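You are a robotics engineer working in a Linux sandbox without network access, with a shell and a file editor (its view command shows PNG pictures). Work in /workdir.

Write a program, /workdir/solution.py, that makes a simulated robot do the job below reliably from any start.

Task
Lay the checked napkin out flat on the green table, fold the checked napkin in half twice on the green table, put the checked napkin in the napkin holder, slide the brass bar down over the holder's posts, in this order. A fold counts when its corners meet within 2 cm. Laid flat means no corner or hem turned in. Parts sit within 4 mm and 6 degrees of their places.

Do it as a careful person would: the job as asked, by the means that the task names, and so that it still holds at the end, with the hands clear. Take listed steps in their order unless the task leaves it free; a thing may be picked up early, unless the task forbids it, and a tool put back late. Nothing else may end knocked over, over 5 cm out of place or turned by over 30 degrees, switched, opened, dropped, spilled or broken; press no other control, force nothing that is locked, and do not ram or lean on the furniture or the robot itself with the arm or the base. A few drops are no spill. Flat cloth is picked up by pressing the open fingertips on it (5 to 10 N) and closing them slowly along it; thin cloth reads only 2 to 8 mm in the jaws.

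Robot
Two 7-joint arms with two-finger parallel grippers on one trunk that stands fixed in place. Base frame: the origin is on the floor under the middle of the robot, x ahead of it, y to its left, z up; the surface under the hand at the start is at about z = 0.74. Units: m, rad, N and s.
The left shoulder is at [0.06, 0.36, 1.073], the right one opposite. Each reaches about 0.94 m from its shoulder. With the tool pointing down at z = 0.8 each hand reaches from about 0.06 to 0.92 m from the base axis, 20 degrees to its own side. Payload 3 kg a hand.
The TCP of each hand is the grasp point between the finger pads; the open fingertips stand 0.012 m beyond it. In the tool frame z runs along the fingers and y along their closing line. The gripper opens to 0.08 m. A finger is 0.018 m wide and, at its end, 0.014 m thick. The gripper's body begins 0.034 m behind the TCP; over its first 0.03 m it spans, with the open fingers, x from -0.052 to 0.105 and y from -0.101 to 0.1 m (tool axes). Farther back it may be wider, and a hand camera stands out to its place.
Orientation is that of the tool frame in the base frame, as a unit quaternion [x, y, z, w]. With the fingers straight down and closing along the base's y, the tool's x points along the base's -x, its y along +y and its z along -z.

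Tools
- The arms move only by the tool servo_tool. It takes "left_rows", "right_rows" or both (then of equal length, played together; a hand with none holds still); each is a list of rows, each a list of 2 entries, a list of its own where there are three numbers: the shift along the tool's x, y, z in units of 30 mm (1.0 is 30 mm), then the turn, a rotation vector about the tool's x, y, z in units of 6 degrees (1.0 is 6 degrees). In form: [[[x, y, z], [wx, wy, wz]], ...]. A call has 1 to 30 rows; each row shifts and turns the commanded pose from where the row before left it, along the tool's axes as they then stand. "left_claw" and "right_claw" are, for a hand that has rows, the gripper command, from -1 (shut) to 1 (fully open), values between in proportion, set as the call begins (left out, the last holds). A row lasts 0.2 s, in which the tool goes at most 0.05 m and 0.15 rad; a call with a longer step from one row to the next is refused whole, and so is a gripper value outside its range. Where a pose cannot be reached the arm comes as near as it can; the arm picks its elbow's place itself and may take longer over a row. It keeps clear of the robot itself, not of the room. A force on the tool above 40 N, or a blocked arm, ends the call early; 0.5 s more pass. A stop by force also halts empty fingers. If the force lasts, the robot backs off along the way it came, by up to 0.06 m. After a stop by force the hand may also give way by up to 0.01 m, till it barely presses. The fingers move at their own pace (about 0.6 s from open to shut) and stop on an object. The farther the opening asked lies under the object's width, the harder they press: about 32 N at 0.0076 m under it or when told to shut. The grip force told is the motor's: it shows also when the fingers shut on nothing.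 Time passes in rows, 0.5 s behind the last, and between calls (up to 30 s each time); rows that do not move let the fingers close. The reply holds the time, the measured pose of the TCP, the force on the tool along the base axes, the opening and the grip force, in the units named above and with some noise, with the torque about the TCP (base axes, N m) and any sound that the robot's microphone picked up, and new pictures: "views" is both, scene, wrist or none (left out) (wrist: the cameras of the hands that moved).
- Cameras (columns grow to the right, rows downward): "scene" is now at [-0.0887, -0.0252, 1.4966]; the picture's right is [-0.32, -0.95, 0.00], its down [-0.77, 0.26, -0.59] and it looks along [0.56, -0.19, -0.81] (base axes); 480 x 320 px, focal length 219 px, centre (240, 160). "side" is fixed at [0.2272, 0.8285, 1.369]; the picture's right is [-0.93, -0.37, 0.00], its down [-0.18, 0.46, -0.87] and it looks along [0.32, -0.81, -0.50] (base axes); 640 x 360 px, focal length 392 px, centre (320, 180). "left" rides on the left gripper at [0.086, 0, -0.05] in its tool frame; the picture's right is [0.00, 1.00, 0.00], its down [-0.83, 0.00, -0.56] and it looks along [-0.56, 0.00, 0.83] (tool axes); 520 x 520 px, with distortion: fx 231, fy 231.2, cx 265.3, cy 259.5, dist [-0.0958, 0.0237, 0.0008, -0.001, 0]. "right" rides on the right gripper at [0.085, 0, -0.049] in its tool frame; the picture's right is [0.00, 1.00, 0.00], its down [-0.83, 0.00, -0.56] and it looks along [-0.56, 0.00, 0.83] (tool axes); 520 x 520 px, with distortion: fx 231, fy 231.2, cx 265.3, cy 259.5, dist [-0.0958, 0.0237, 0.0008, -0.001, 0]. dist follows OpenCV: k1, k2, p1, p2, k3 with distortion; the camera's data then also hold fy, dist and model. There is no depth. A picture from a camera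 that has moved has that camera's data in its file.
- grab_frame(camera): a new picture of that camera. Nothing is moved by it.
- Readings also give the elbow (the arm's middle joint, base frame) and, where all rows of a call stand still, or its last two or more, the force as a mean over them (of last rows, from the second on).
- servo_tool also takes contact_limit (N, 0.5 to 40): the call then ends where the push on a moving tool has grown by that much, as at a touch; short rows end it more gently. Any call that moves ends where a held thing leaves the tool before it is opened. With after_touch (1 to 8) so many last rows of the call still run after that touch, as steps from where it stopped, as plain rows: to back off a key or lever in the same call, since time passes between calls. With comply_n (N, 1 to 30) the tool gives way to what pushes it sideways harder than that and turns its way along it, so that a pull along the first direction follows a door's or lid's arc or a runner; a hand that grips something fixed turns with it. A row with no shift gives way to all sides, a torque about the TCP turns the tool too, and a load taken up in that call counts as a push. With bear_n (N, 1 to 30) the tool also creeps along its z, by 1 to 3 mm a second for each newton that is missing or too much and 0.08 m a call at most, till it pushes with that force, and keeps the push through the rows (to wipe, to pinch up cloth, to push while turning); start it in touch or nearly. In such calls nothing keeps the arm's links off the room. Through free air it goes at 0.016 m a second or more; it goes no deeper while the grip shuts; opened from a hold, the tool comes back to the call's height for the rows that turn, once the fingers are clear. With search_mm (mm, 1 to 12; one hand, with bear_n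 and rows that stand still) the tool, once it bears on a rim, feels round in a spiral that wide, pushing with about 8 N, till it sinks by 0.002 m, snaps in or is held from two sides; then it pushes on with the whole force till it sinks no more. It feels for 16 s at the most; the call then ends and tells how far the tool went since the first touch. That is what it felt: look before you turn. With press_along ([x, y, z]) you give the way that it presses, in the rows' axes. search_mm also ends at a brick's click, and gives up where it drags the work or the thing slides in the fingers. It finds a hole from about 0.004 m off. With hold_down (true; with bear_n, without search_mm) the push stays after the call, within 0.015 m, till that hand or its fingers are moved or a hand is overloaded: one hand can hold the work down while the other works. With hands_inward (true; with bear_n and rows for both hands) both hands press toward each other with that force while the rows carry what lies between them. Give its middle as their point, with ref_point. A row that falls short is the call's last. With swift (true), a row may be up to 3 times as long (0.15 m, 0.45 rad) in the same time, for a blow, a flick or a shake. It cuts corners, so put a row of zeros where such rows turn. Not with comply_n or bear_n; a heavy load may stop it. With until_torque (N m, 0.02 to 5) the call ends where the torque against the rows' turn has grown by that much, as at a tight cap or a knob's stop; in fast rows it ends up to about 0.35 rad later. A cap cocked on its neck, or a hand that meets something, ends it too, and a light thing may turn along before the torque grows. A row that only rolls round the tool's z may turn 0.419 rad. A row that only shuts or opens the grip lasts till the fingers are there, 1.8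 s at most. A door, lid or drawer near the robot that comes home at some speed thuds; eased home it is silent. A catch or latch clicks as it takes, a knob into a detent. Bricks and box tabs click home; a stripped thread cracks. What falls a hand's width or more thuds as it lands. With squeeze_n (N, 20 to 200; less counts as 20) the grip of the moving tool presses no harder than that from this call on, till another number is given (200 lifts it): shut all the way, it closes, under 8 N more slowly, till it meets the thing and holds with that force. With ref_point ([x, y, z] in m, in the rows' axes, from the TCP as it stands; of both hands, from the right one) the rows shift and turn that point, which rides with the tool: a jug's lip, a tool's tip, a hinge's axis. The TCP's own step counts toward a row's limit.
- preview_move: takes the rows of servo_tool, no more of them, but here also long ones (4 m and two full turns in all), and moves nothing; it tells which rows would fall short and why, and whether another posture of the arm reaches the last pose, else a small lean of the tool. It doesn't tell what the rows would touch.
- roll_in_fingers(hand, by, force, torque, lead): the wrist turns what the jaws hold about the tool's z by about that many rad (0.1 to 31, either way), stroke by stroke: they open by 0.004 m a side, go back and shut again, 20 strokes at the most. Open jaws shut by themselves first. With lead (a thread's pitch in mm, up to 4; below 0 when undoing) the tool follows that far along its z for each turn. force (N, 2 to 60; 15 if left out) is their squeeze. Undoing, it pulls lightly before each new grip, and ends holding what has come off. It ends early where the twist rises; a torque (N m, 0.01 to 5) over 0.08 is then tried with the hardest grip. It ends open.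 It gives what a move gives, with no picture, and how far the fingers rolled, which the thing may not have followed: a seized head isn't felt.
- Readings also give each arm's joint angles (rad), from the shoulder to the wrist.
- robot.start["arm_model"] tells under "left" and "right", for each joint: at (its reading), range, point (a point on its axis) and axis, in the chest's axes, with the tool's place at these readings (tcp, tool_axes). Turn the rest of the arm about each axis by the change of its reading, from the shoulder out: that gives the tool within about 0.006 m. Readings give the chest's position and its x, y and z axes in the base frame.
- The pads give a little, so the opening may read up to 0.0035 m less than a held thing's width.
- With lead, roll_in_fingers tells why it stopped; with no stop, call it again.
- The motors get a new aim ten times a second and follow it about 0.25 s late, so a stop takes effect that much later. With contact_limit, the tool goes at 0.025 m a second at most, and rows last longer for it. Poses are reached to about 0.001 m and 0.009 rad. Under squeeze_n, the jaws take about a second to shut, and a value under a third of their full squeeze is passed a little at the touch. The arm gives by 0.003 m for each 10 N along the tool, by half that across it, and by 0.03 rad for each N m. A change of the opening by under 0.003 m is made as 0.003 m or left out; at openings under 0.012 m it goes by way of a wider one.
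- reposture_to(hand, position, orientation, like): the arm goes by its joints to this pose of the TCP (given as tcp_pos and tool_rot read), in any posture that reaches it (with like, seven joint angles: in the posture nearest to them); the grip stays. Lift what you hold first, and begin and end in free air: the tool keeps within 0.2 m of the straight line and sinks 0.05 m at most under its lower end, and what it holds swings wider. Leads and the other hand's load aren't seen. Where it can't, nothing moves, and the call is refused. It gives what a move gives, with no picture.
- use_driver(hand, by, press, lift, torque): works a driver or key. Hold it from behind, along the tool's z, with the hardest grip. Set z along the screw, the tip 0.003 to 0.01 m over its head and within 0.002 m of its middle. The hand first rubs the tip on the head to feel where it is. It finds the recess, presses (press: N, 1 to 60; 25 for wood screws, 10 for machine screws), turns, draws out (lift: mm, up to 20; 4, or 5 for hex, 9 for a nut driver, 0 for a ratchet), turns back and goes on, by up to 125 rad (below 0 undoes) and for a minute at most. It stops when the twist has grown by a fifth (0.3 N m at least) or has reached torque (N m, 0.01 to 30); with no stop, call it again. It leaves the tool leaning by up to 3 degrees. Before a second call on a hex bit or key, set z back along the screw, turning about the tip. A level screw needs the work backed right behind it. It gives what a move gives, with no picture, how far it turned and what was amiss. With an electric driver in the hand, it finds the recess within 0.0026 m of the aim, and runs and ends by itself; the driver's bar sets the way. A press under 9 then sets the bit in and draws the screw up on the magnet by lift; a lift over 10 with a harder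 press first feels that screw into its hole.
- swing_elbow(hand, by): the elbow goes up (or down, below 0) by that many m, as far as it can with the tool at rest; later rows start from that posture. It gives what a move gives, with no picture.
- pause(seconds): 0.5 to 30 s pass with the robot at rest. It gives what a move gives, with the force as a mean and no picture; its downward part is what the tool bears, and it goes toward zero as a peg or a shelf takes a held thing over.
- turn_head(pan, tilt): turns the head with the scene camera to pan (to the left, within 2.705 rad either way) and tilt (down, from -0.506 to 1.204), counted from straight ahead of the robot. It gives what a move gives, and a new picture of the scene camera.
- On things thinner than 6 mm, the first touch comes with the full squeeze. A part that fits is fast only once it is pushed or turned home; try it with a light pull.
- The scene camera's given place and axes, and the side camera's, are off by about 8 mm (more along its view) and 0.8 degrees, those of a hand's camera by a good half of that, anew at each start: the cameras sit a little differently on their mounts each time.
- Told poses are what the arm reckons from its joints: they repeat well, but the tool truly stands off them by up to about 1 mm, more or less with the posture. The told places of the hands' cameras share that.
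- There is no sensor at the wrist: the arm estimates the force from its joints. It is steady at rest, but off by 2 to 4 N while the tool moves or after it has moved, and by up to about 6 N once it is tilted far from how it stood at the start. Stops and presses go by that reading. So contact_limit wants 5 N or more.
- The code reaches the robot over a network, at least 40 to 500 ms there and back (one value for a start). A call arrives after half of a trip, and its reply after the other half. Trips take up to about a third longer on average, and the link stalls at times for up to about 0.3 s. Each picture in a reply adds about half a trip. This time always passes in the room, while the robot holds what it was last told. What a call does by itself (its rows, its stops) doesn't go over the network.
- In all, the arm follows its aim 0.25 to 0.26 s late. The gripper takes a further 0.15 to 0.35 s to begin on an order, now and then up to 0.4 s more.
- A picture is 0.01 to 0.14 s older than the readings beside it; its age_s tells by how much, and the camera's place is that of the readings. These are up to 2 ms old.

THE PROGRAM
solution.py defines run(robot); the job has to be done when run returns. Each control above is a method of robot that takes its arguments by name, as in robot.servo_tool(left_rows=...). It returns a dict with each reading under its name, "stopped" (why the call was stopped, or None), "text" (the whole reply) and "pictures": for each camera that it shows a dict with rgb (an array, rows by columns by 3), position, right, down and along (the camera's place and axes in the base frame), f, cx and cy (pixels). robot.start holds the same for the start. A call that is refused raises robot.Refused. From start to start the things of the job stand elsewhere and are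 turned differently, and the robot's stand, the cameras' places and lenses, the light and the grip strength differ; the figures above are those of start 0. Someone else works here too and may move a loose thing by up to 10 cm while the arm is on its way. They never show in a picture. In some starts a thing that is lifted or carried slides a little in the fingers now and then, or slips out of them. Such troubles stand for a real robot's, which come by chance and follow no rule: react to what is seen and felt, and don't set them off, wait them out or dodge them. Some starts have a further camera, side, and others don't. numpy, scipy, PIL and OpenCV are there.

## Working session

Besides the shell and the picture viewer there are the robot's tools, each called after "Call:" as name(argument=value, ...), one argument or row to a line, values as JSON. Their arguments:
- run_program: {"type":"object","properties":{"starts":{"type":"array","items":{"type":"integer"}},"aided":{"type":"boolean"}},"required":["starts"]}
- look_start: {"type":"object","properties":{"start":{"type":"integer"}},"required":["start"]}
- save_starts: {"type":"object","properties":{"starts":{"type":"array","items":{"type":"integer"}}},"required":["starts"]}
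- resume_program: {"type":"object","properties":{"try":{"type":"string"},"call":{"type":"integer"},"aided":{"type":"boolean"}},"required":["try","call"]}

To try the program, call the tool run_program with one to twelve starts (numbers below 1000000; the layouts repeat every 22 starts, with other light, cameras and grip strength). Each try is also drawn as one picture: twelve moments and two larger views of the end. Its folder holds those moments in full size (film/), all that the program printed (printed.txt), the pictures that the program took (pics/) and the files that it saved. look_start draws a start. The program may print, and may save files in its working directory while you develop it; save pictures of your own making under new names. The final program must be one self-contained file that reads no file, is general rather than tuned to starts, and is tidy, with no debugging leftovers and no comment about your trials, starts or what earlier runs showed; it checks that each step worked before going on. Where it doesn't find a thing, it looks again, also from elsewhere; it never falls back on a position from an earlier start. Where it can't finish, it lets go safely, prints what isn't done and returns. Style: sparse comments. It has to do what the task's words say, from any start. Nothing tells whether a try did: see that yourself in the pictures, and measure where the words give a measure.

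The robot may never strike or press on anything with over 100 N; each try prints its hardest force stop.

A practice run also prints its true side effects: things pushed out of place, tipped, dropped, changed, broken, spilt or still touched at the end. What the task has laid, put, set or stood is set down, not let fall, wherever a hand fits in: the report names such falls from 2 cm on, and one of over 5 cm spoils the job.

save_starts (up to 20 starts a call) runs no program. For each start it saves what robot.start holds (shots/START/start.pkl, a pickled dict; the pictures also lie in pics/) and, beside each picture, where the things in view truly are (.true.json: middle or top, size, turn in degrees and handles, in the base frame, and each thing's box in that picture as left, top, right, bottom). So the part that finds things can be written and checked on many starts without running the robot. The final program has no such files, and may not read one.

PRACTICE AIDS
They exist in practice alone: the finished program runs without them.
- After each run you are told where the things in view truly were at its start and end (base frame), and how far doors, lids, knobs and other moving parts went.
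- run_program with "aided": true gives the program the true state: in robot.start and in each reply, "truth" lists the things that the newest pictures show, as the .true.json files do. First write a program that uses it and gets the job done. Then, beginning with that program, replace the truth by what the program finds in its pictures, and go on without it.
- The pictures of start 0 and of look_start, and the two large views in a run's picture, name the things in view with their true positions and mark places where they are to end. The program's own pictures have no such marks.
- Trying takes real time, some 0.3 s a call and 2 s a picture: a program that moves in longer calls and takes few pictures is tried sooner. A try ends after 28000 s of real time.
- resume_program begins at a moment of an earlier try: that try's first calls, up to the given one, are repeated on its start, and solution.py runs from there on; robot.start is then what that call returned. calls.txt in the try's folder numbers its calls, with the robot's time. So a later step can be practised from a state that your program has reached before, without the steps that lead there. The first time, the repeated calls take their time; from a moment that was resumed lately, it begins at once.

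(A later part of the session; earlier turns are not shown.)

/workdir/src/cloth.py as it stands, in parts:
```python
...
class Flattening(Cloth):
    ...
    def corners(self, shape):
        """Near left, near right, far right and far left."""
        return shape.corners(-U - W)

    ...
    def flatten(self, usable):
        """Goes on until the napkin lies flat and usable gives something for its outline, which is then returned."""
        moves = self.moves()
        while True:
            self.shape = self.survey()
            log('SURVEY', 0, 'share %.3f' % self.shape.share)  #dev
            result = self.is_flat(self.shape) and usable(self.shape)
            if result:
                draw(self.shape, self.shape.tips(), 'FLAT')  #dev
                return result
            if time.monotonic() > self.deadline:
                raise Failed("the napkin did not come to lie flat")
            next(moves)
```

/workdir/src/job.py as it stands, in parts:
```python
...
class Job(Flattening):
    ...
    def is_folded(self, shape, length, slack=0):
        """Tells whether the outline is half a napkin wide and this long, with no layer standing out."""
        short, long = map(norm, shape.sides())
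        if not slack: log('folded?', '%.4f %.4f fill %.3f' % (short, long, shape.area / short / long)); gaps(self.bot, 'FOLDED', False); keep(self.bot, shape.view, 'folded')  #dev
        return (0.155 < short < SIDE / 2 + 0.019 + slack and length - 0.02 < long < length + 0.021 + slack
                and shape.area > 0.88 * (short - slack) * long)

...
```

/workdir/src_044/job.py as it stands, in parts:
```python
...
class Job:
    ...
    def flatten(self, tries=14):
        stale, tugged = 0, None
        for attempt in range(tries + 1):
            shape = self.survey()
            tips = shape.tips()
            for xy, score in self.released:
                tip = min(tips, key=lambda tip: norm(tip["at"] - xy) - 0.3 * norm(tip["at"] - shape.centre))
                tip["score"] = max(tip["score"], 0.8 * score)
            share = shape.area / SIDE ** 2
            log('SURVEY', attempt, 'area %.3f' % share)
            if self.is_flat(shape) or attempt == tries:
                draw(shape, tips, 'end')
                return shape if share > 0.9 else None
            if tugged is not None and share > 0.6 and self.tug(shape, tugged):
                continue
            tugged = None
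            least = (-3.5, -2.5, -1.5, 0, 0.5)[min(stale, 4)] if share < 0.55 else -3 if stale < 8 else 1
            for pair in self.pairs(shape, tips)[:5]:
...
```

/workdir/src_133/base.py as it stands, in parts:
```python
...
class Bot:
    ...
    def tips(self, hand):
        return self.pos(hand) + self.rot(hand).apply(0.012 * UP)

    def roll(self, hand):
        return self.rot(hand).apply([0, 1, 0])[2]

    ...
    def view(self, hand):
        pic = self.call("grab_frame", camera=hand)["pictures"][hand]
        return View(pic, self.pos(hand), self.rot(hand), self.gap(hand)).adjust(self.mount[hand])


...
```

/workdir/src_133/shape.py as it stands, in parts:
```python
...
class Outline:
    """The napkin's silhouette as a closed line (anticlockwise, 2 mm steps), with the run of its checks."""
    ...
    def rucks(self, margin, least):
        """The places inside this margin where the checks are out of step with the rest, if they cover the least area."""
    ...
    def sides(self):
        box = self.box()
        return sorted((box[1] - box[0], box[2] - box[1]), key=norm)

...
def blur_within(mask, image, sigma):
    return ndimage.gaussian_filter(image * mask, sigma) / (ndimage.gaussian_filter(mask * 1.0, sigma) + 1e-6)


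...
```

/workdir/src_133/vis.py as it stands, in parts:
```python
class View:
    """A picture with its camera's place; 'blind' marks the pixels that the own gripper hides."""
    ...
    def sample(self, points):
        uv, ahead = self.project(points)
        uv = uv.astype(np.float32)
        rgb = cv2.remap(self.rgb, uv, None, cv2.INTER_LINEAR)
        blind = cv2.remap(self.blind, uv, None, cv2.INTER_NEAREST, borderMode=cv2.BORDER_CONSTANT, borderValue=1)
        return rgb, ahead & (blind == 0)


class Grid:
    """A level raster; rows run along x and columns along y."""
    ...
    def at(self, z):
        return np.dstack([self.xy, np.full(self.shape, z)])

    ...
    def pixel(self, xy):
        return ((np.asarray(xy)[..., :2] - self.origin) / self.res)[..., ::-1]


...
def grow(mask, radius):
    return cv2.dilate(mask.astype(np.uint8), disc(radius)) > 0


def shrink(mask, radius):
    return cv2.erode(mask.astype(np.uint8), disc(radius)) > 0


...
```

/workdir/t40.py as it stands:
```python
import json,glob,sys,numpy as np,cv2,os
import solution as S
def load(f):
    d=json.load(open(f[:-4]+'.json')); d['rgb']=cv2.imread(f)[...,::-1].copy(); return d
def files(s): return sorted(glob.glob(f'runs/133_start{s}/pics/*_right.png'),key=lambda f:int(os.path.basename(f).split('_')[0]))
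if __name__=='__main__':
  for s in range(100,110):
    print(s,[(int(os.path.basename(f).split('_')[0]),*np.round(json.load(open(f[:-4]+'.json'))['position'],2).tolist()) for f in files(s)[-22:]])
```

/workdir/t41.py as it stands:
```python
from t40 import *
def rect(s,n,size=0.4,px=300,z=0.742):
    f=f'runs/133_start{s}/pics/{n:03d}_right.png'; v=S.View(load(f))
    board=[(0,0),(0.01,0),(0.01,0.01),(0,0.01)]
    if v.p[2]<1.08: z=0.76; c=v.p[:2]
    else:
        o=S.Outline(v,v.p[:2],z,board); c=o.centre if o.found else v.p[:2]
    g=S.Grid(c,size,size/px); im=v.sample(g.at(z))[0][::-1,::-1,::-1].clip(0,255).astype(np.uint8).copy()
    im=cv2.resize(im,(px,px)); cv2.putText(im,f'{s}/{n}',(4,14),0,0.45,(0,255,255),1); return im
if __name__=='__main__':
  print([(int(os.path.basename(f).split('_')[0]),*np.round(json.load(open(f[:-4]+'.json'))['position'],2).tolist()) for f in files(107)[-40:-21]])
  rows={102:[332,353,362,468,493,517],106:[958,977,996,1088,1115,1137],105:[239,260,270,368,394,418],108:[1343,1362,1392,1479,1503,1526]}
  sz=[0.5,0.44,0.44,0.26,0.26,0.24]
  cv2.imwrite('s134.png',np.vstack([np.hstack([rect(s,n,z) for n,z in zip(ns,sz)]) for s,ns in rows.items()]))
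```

View /workdir/s134.png

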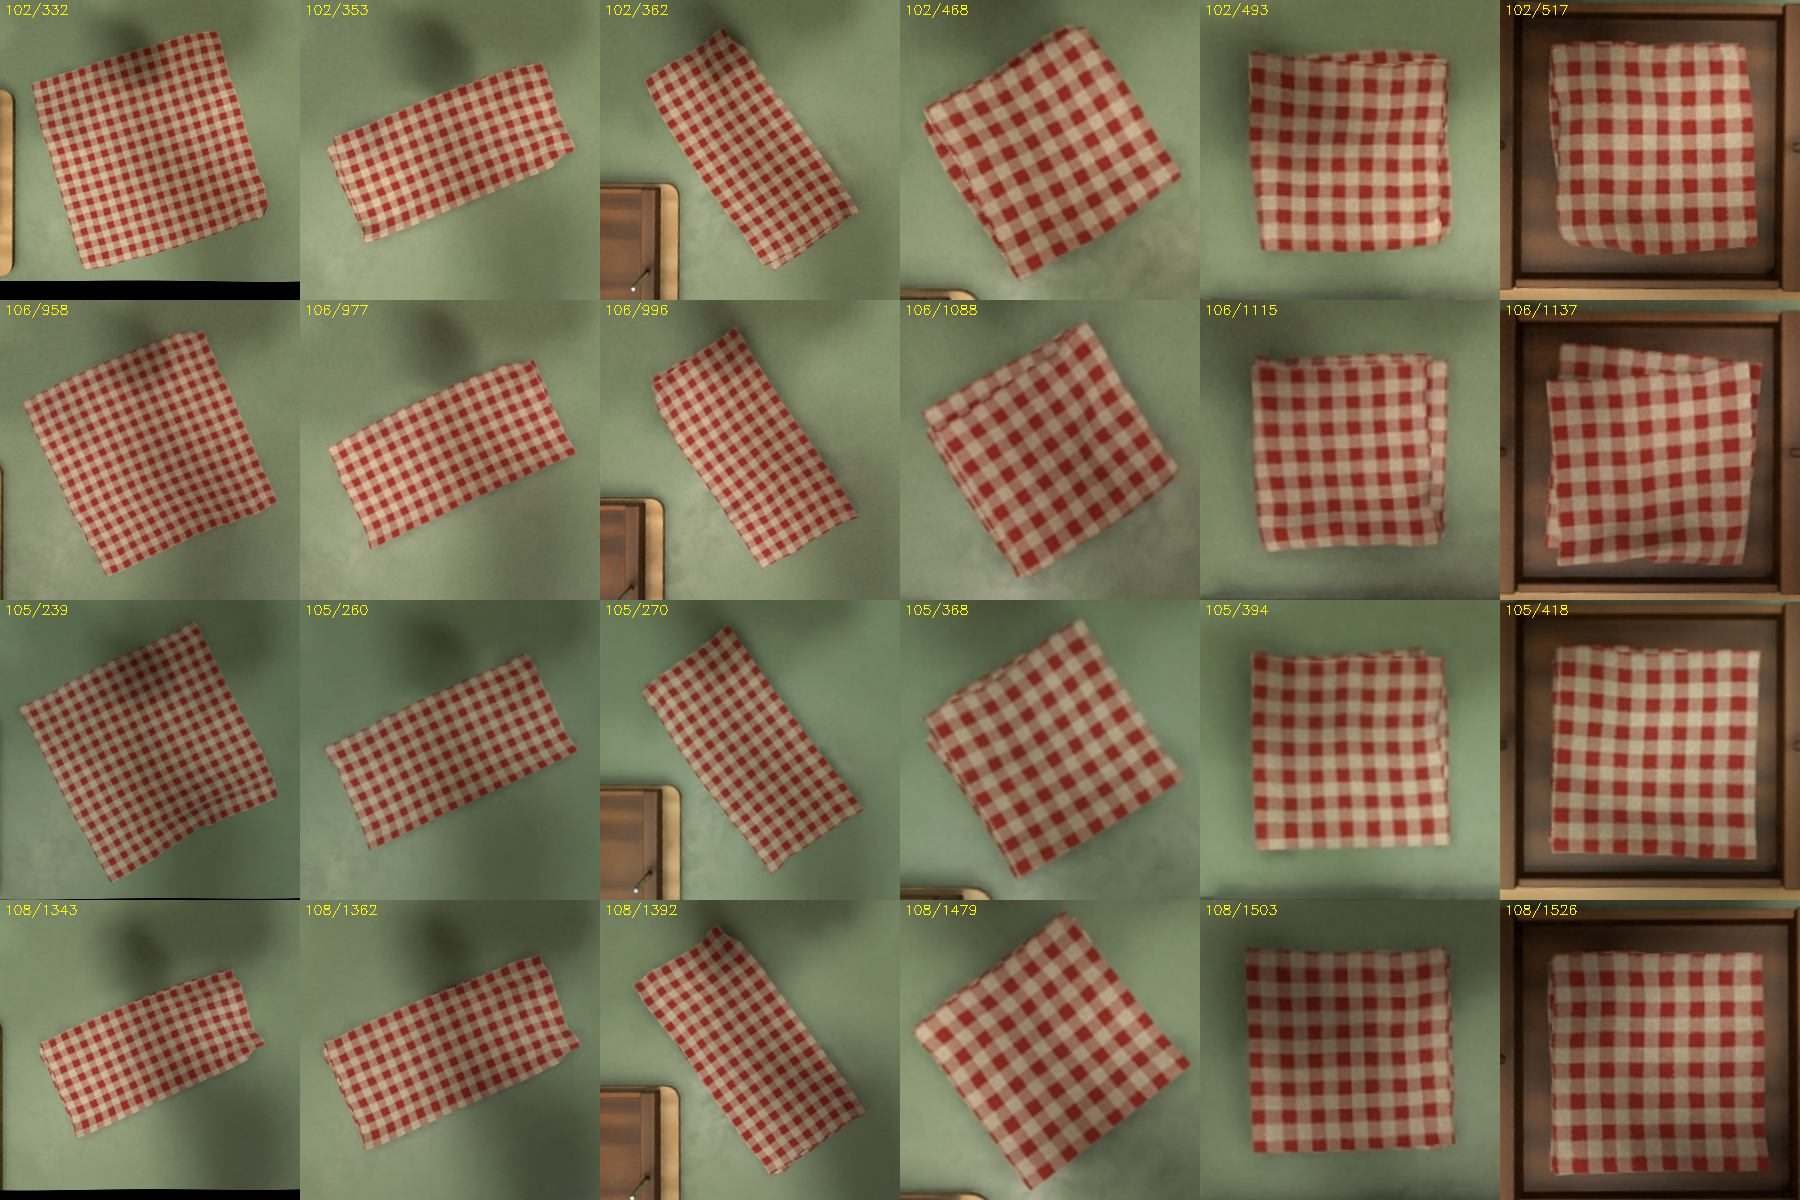

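View /workdir/runs/133_start107/film.png

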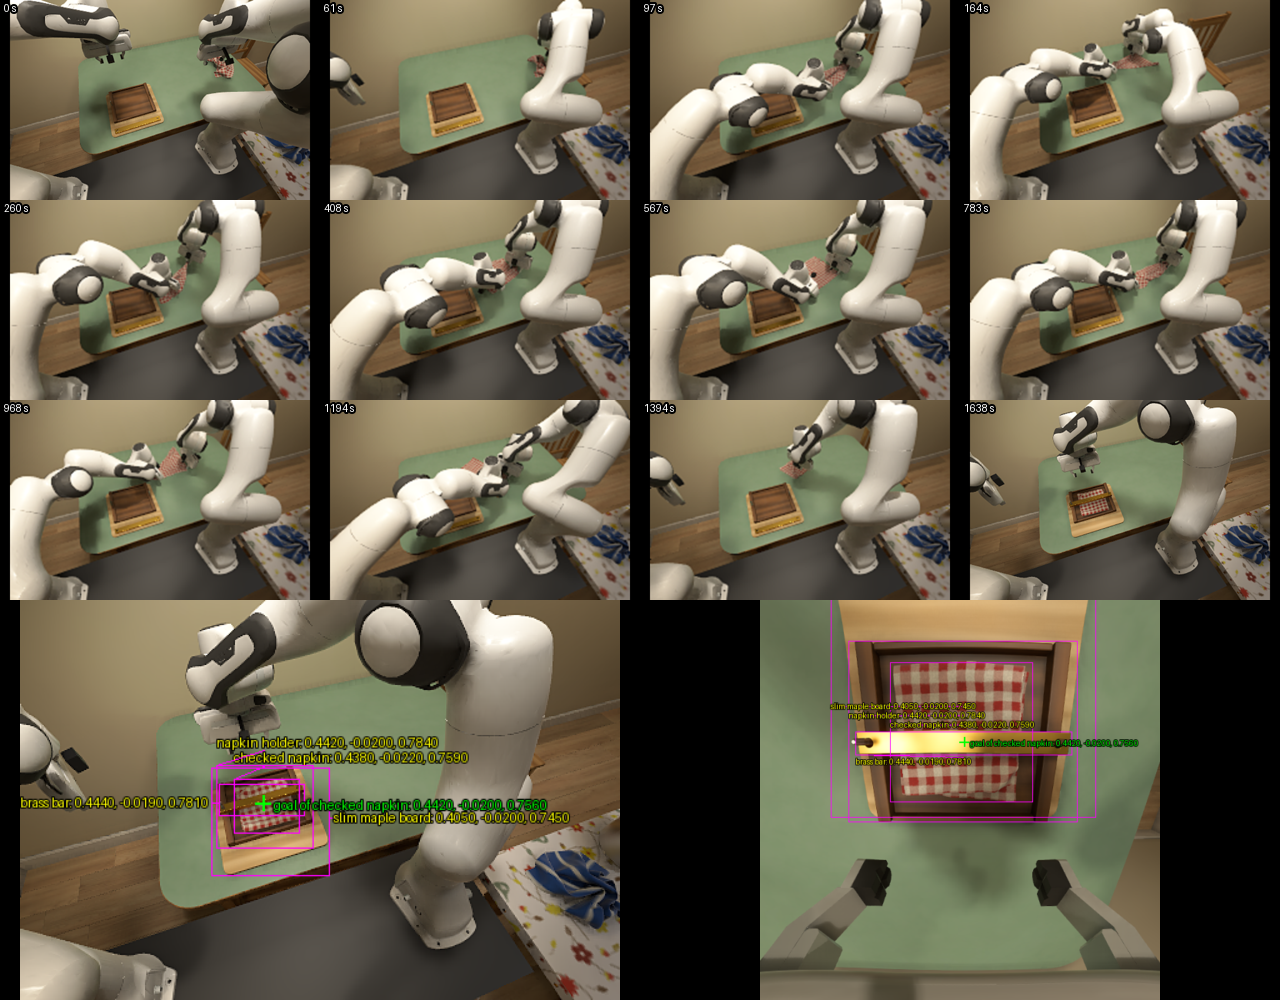

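```bash
cd /workdir; cat > t42.py <<'E'
from t40 import *
from t41 import rect
import re
norm=np.linalg.norm
def allfiles(run): return sorted(glob.glob(f'runs/{run}/pics/*_right.png'),key=lambda f:int(os.path.basename(f).split('_')[0]))
runs=sorted(os.path.basename(r) for r in glob.glob('runs/133_start*')+glob.glob('runs/132_start*'))
ims=[]
for run in runs:
    fs=allfiles(run); P=[np.array(json.load(open(f[:-4]+'.json'))['position']) for f in fs]
    H=[p for p in P[:10] if abs(p[2]-1.06)<0.01][-1]
    for i in range(12,len(fs)):
        if abs(P[i][2]-1.06)<0.01 and norm(P[i][:2]-H[:2])<0.03 and abs(P[i-1][2]-1.01)<0.01 and abs(P[i-2][2]-1.06)<0.01 and abs(P[i-3][2]-1.12)<0.01:
            v=S.View(load(fs[i])); h=P[i][:2]
            board=[h+np.array(q) for q in ((-0.195,-0.155),(0.123,-0.155),(0.123,0.155),(-0.195,0.155))]
            o=S.Outline(v,h,0.758,board)
            if not o.found: print(run,fs[i][-14:],'none'); continue
            pts=(o.line*1000).astype(np.float32); hull=cv2.convexHull(pts)
            d=np.array([cv2.pointPolygonTest(hull,(float(x),float(y)),True) for x,y in pts])
            box=o.box(); k=np.argmax(box@[1,1]); box=np.roll(box,-k,0)
            cd=[round(1000*norm(o.line-b,axis=1).min()) for b in box]
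            sh,lo=map(norm,o.sides())
            print(run,os.path.basename(fs[i])[:-10],i-len(fs),'sides %.0f %.0f'%(sh*1000,lo*1000),'defect %.1f'%d.max(),'corner',cd,'fill %.3f'%(o.area/sh/lo),'rucks',len(o.rucks(0.004,0)))
            g=S.Grid(o.centre,0.22,0.22/300); im=v.sample(g.at(0.758))[0][::-1,::-1,::-1].clip(0,255).astype(np.uint8).copy()
            im=cv2.resize(im,(300,300)); cv2.polylines(im,[(299-g.pixel(o.line)).round().astype(np.int32)],True,(255,255,0),1); cv2.putText(im,run,(4,14),0,0.45,(0,255,255),1); ims.append(im)
while len(ims)%6: ims.append(ims[0]*0)
cv2.imwrite('s135.png',np.vstack([np.hstack(ims[r:r+6]) for r in range(0,len(ims),6)]))
E
timeout 100 python3 t42.py &
cat > t43.py <<'E'
from t40 import *
norm=np.linalg.norm
def allfiles(run): return sorted(glob.glob(f'runs/{run}/pics/*_right.png'),key=lambda f:int(os.path.basename(f).split('_')[0]))
runs=sorted(os.path.basename(r) for r in glob.glob('runs/133_start*')+glob.glob('runs/132_start*'))
ims=[]
for run in runs:
    fs=allfiles(run); P=[np.array(json.load(open(f[:-4]+'.json'))['position']) for f in fs]
    n=0
    for i in range(len(fs)-1,10,-1):
        if P[i][2]<1.1 or P[i][1]>-0.33: continue
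        n+=1
        if n>5: break
        v=S.View(load(fs[i])); o=S.Outline(v,P[i][:2],0.742,[(0,0),(0.01,0),(0.01,0.01),(0,0.01)])
        if o.found and o.share>0.93:
            c=o.corners(-S.U-S.W); T=o.tips(); out=[]
            for p in c:
                t=min(T,key=lambda t:norm(t['at']-p)); out.append('%.1f/%.0f'%(t['blunt']*1000,t['opening']))
                g=S.Grid(p,0.09,0.09/110); im=v.sample(g.at(0.742))[0][::-1,::-1,::-1].clip(0,255).astype(np.uint8).copy()
                im=cv2.resize(im,(110,110)); cv2.putText(im,run[9:]+' '+out[-1],(1,10),0,0.35,(0,255,255),1); ims.append(im)
            print('FLAT',run,os.path.basename(fs[i])[:-10],'share %.3f'%o.share,out,np.round(norm(c[:2]-c[2:],axis=1),3)); break
while len(ims)%16: ims.append(ims[0]*0)
cv2.imwrite('s136.png',np.vstack([np.hstack(ims[r:r+16]) for r in range(0,len(ims),16)]))
E
timeout 100 python3 t43.py > t43.out; wait; cat t43.out
```

```text
132_start0 377 -10 sides 152 160 defect 16.5 corner [14, 15, 3, 5] fill 0.915 rucks 0
132_start1 470 -4 sides 163 180 defect 10.6 corner [22, 4, 9, 16] fill 0.858 rucks 807
132_start10 345 -10 sides 157 163 defect 9.1 corner [2, 14, 6, 7] fill 0.876 rucks 64
132_start14 466 -9 sides 167 174 defect 17.7 corner [15, 14, 13, 2] fill 0.883 rucks 91
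132_start21 411 -10 sides 158 170 defect 6.3 corner [4, 6, 4, 15] fill 0.904 rucks 235
132_start3 531 -10 sides 160 163 defect 11.6 corner [11, 16, 2, 16] fill 0.886 rucks 28
132_start47 678 -10 sides 156 171 defect 14.7 corner [12, 12, 4, 15] fill 0.887 rucks 0
132_start7 458 -9 sides 151 160 defect 8.9 corner [5, 2, 3, 8] fill 0.939 rucks 0
133_start100 515 -8 sides 157 162 defect 8.8 corner [10, 2, 2, 6] fill 0.950 rucks 12
133_start101 596 -9 sides 174 174 defect 19.3 corner [20, 7, 5, 14] fill 0.840 rucks 6
133_start102 521 -8 sides 156 162 defect 10.3 corner [14, 27, 6, 7] fill 0.890 rucks 6
133_start103 502 -9 sides 157 160 defect 5.5 corner [9, 3, 6, 10] fill 0.914 rucks 56
133_start104 972 -8 sides 152 154 defect 4.0 corner [4, 4, 2, 7] fill 0.952 rucks 0
133_start105 422 -9 sides 156 156 defect 6.9 corner [3, 8, 2, 4] fill 0.929 rucks 0
133_start106 807 -34 sides 161 164 defect 26.1 corner [15, 11, 15, 6] fill 0.837 rucks 132
133_start106 1141 -9 sides 163 167 defect 20.0 corner [20, 13, 16, 5] fill 0.818 rucks 62
133_start107 850 -21 sides 168 169 defect 16.2 corner [13, 5, 13, 1] fill 0.847 rucks 15
133_start108 1530 -9 sides 174 178 defect 17.6 corner [23, 4, 2, 18] fill 0.833 rucks 0
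133_start109 506 -9 sides 150 153 defect 3.0 corner [1, 3, 6, 4] fill 0.962 rucks 0
FLAT 132_start0 178 share 0.984 ['2.7/89', '2.7/110', '3.9/98', '3.9/95'] [0.455 0.444]
FLAT 132_start1 240 share 0.996 ['3.8/92', '4.8/97', '3.8/99', '2.1/79'] [0.458 0.448]
FLAT 132_start10 148 share 0.979 ['4.6/91', '3.5/100', '1.3/99', '2.7/95'] [0.446 0.45 ]
FLAT 132_start14 233 share 1.052 ['1.9/95', '2.5/103', '5.2/92', '3.1/96'] [0.46  0.471]
FLAT 132_start21 179 share 1.046 ['1.8/94', '3.2/90', '3.1/101', '1.9/84'] [0.463 0.475]
FLAT 132_start3 287 share 0.963 ['0.9/90', '3.1/88', '3.1/95', '3.5/96'] [0.452 0.444]
FLAT 132_start47 498 share 1.044 ['2.6/91', '6.4/98', '3.2/100', '3.1/95'] [0.466 0.463]
FLAT 132_start7 285 share 1.034 ['2.9/92', '5.0/94', '5.0/93', '4.6/95'] [0.462 0.463]
FLAT 133_start100 220 share 1.045 ['2.7/95', '2.2/90', '3.1/85', '1.5/101'] [0.474 0.46 ]
FLAT 133_start101 414 share 1.094 ['4.6/91', '2.2/99', '2.5/88', '2.2/97'] [0.48 0.47]
FLAT 133_start102 332 share 1.003 ['2.4/100', '4.2/110', '2.1/99', '1.6/97'] [0.455 0.445]
FLAT 133_start104 781 share 0.989 ['3.4/96', '2.3/95', '2.2/103', '4.4/95'] [0.447 0.456]
FLAT 133_start105 239 share 0.984 ['1.6/91', '2.3/95', '5.4/87', '3.7/81'] [0.457 0.457]
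FLAT 133_start106 958 share 0.976 ['3.3/92', '1.0/99', '1.9/107', '2.2/93'] [0.439 0.456]
FLAT 133_start107 602 share 1.046 ['3.5/108', '3.1/99', '4.0/107', '5.2/86'] [0.454 0.473]
FLAT 133_start108 1323 share 1.069 ['2.5/90', '3.4/93', '1.3/102', '0.8/101'] [0.476 0.466]
FLAT 133_start109 236 share 0.975 ['2.8/90', '2.9/87', '1.7/96', '6.1/91'] [0.459 0.443]
```

View /workdir/s135.png

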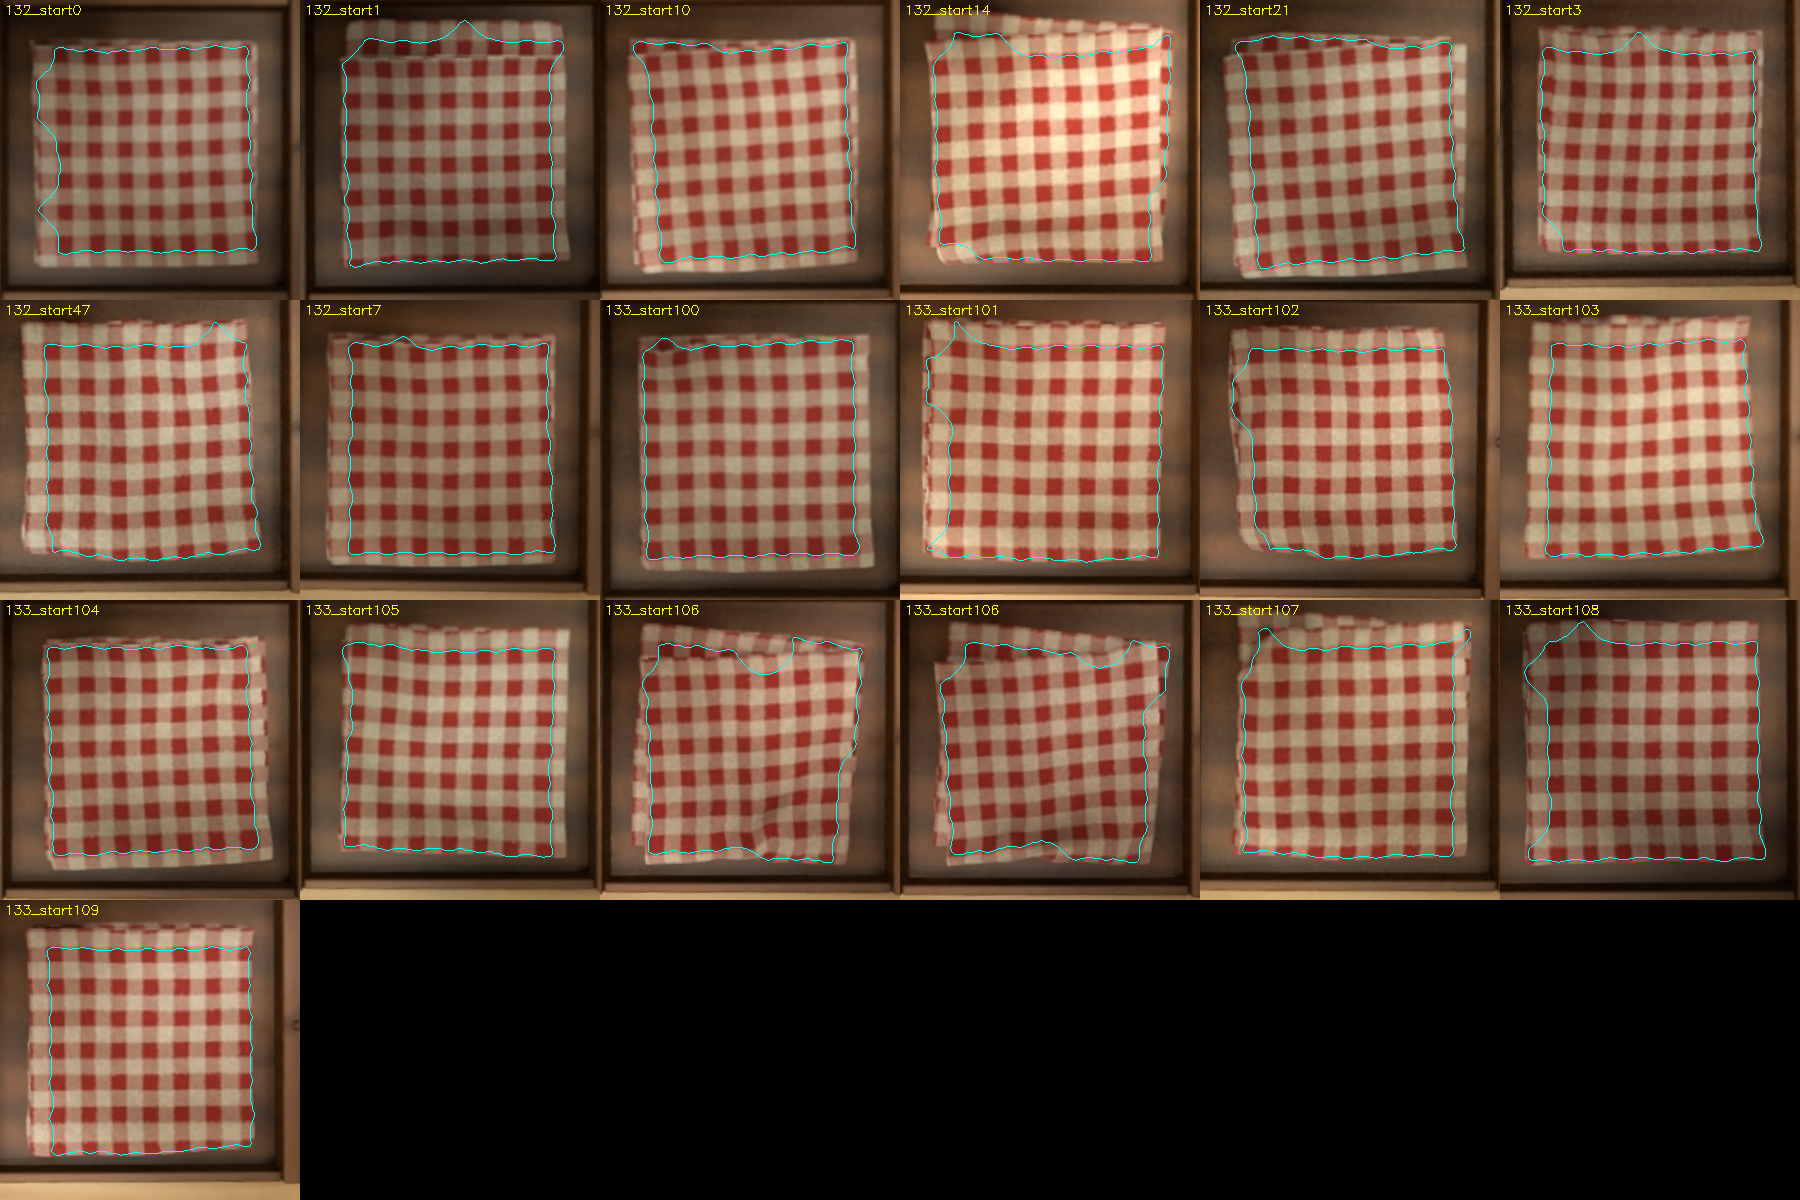

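View /workdir/s136.png

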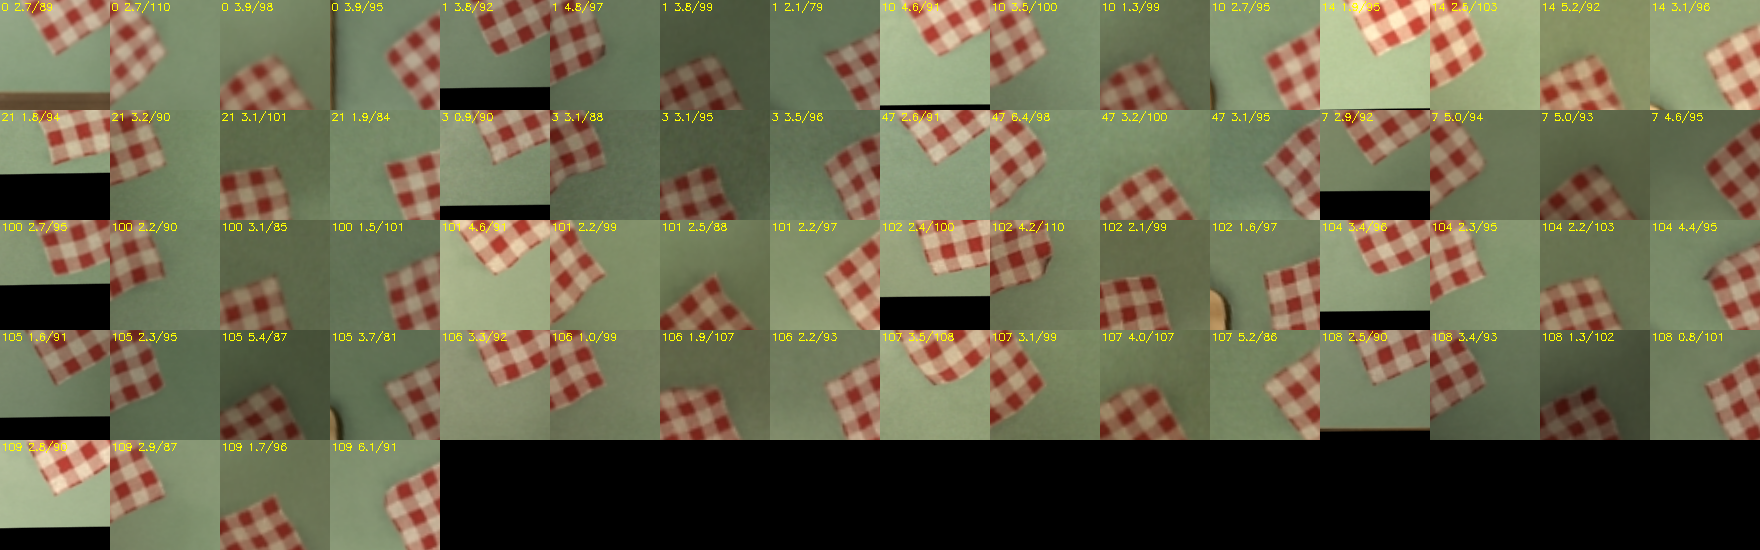

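```bash
cd /workdir; cat > t44.py <<'E'
from t40 import *
from scipy import ndimage
norm=np.linalg.norm
old=S.cloth_mask
def rim(view,grid,z,board):
    mask,seen=old(view,grid,z,board)
    red=cv2.GaussianBlur(view.sample(grid.at(z))[0][...,0],(0,0),0.7)
    near=S.blur_within(S.shrink(mask,2),red,0.012/grid.res)
    m=mask|(S.grow(mask,0.02/grid.res)&(red>TH*near)&(abs(grid.xy-grid.xy.mean((0,1))).max(2)<0.1))
    m=S.shrink(S.grow(S.grow(S.shrink(m,2),2),2),2)
    l,n=ndimage.label(m); 
    return ndimage.binary_fill_holes(l==np.argmax(np.bincount(l[mask&m]))),seen
TH=float(sys.argv[1])
S.cloth_mask=rim
L=[('132_start0',377,12),('132_start1',470,27),('132_start10',345,9),('132_start14',466,23),('132_start21',411,23),('132_start3',531,5),('132_start47',678,23),('132_start7',458,23),('133_start100',515,14),('133_start101',596,11),('133_start102',521,55),('133_start103',502,14),('133_start104',972,10),('133_start105',422,15),('133_start106',807,99),('133_start106',1141,33),('133_start107',850,25),('133_start108',1530,17),('133_start109',506,15)]
ims=[]
for run,n,g0 in sorted(L,key=lambda e:e[2]):
  v=S.View(load(f'runs/{run}/pics/{n}_right.png')); h=v.p[:2]
  board=[h+np.array(q) for q in ((-0.195,-0.155),(0.123,-0.155),(0.123,0.155),(-0.195,0.155))]
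  o=S.Outline(v,h,0.758,board)
  pts=(o.line*1000).astype(np.float32); hull=cv2.convexHull(pts)
  d=np.array([cv2.pointPolygonTest(hull,(float(x),float(y)),True) for x,y in pts])
  box=o.box(); k=np.argmax(box@[1,1]); box=np.roll(box,-k,0)
  cd=[round(1000*norm(o.line-b,axis=1).min()) for b in box]
  sh,lo=map(norm,o.sides()); nearc=norm(o.line-box[0],axis=1)<0.05
  c=o.corners(np.array([1,1.]))
  print(g0,run,'sides %.0f %.0f'%(sh*1000,lo*1000),'defect %.1f %.1f'%(d.max(),d[nearc].max()),'corner',cd,'fill %.3f'%(o.area/sh/lo),'area %.3f'%o.share,'rucks',[len(o.rucks(m,0)) for m in (0.004,0.007,0.01)],np.round(1000*norm(c-np.roll(c,1,0),axis=1)))
  g=S.Grid(o.centre,0.22,0.22/300); im=v.sample(g.at(0.758))[0][::-1,::-1,::-1].clip(0,255).astype(np.uint8).copy()
  im=cv2.resize(im,(300,300)); cv2.polylines(im,[(299-g.pixel(o.line)).round().astype(np.int32)],True,(255,255,0),1)
  for q in (299-g.pixel(o.rucks(0.007,0))).round().astype(int): cv2.circle(im,tuple(map(int,q)),0,(255,0,0),1)
  cv2.putText(im,f'{run} {g0}',(4,14),0,0.45,(0,255,255),1); ims.append(im)
while len(ims)%5: ims.append(ims[0]*0)
cv2.imwrite('s137.png',np.vstack([np.hstack(ims[r:r+5]) for r in range(0,len(ims),5)]))
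E
python3 t44.py 0.75; for r in runs/132_start{0,1,10,14,21,3,47,7}; do echo $r $(grep -i -E "gap|corner" $r/printed.txt | tail -1 | cut -c1-160); done
```

```text
5 132_start3 sides 165 168 defect 4.1 3.9 corner [4, 4, 6, 4] fill 0.978 area 0.249 rucks [8, 0, 0] [163. 160. 162. 159.]
9 132_start10 sides 168 172 defect 3.9 2.9 corner [4, 7, 9, 4] fill 0.976 area 0.260 rucks [170, 88, 26] [163. 165. 160. 160.]
10 133_start104 sides 169 185 defect 15.7 5.1 corner [19, 7, 8, 5] fill 0.905 area 0.261 rucks [55, 5, 0] [164. 160. 177. 158.]
11 133_start101 sides 177 178 defect 3.3 2.7 corner [6, 7, 7, 3] fill 0.979 area 0.284 rucks [38, 0, 0] [172. 168. 173. 169.]
12 132_start0 sides 166 168 defect 4.2 4.2 corner [8, 4, 6, 4] fill 0.979 area 0.250 rucks [1, 0, 0] [161. 158. 162. 160.]
14 133_start100 sides 177 187 defect 14.4 2.2 corner [14, 4, 8, 7] fill 0.902 area 0.274 rucks [90, 39, 1] [167. 168. 184. 167.]
14 133_start103 sides 179 181 defect 7.6 2.0 corner [15, 3, 12, 10] fill 0.899 area 0.268 rucks [62, 28, 6] [158. 173. 176. 166.]
15 133_start105 sides 169 185 defect 15.1 4.6 corner [21, 4, 5, 2] fill 0.906 area 0.259 rucks [53, 27, 2] [161. 165. 178. 165.]
15 133_start109 sides 169 170 defect 4.8 3.1 corner [7, 6, 8, 6] fill 0.959 area 0.253 rucks [0, 0, 0] [162. 161. 162. 156.]
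17 133_start108 sides 179 181 defect 5.5 3.2 corner [11, 7, 3, 7] fill 0.955 area 0.283 rucks [0, 0, 0] [165. 171. 175. 172.]
23 132_start14 sides 186 187 defect 12.9 9.6 corner [9, 6, 15, 8] fill 0.900 area 0.287 rucks [583, 322, 136] [171. 179. 178. 166.]
23 132_start21 sides 172 178 defect 4.9 2.7 corner [9, 7, 3, 7] fill 0.969 area 0.274 rucks [421, 254, 144] [171. 162. 171. 162.]
23 132_start47 sides 177 179 defect 7.6 3.4 corner [7, 8, 11, 15] fill 0.926 area 0.270 rucks [9, 0, 0] [160. 163. 172. 166.]
23 132_start7 sides 169 171 defect 4.9 4.9 corner [7, 6, 4, 2] fill 0.975 area 0.259 rucks [0, 0, 0] [163. 162. 164. 165.]
25 133_start107 sides 181 186 defect 13.3 10.5 corner [11, 12, 9, 6] fill 0.898 area 0.277 rucks [355, 209, 124] [169. 167. 179. 169.]
27 132_start1 sides 180 188 defect 12.2 2.9 corner [13, 6, 15, 13] fill 0.882 area 0.274 rucks [1695, 1405, 1145] [169. 173. 177. 157.]
33 133_start106 sides 174 180 defect 12.0 7.7 corner [11, 10, 18, 4] fill 0.909 area 0.261 rucks [109, 34, 0] [160. 174. 162. 158.]
55 133_start102 sides 168 171 defect 6.4 2.3 corner [6, 11, 9, 11] fill 0.940 area 0.248 rucks [29, 0, 0] [153. 166. 153. 158.]
99 133_start106 sides 169 175 defect 6.2 3.4 corner [6, 6, 13, 4] fill 0.934 area 0.254 rucks [849, 600, 439] [162. 166. 162. 161.]
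runs/132_start0
runs/132_start1
runs/132_start10
runs/132_start14
runs/132_start21
runs/132_start3
runs/132_start47
runs/132_start7
```

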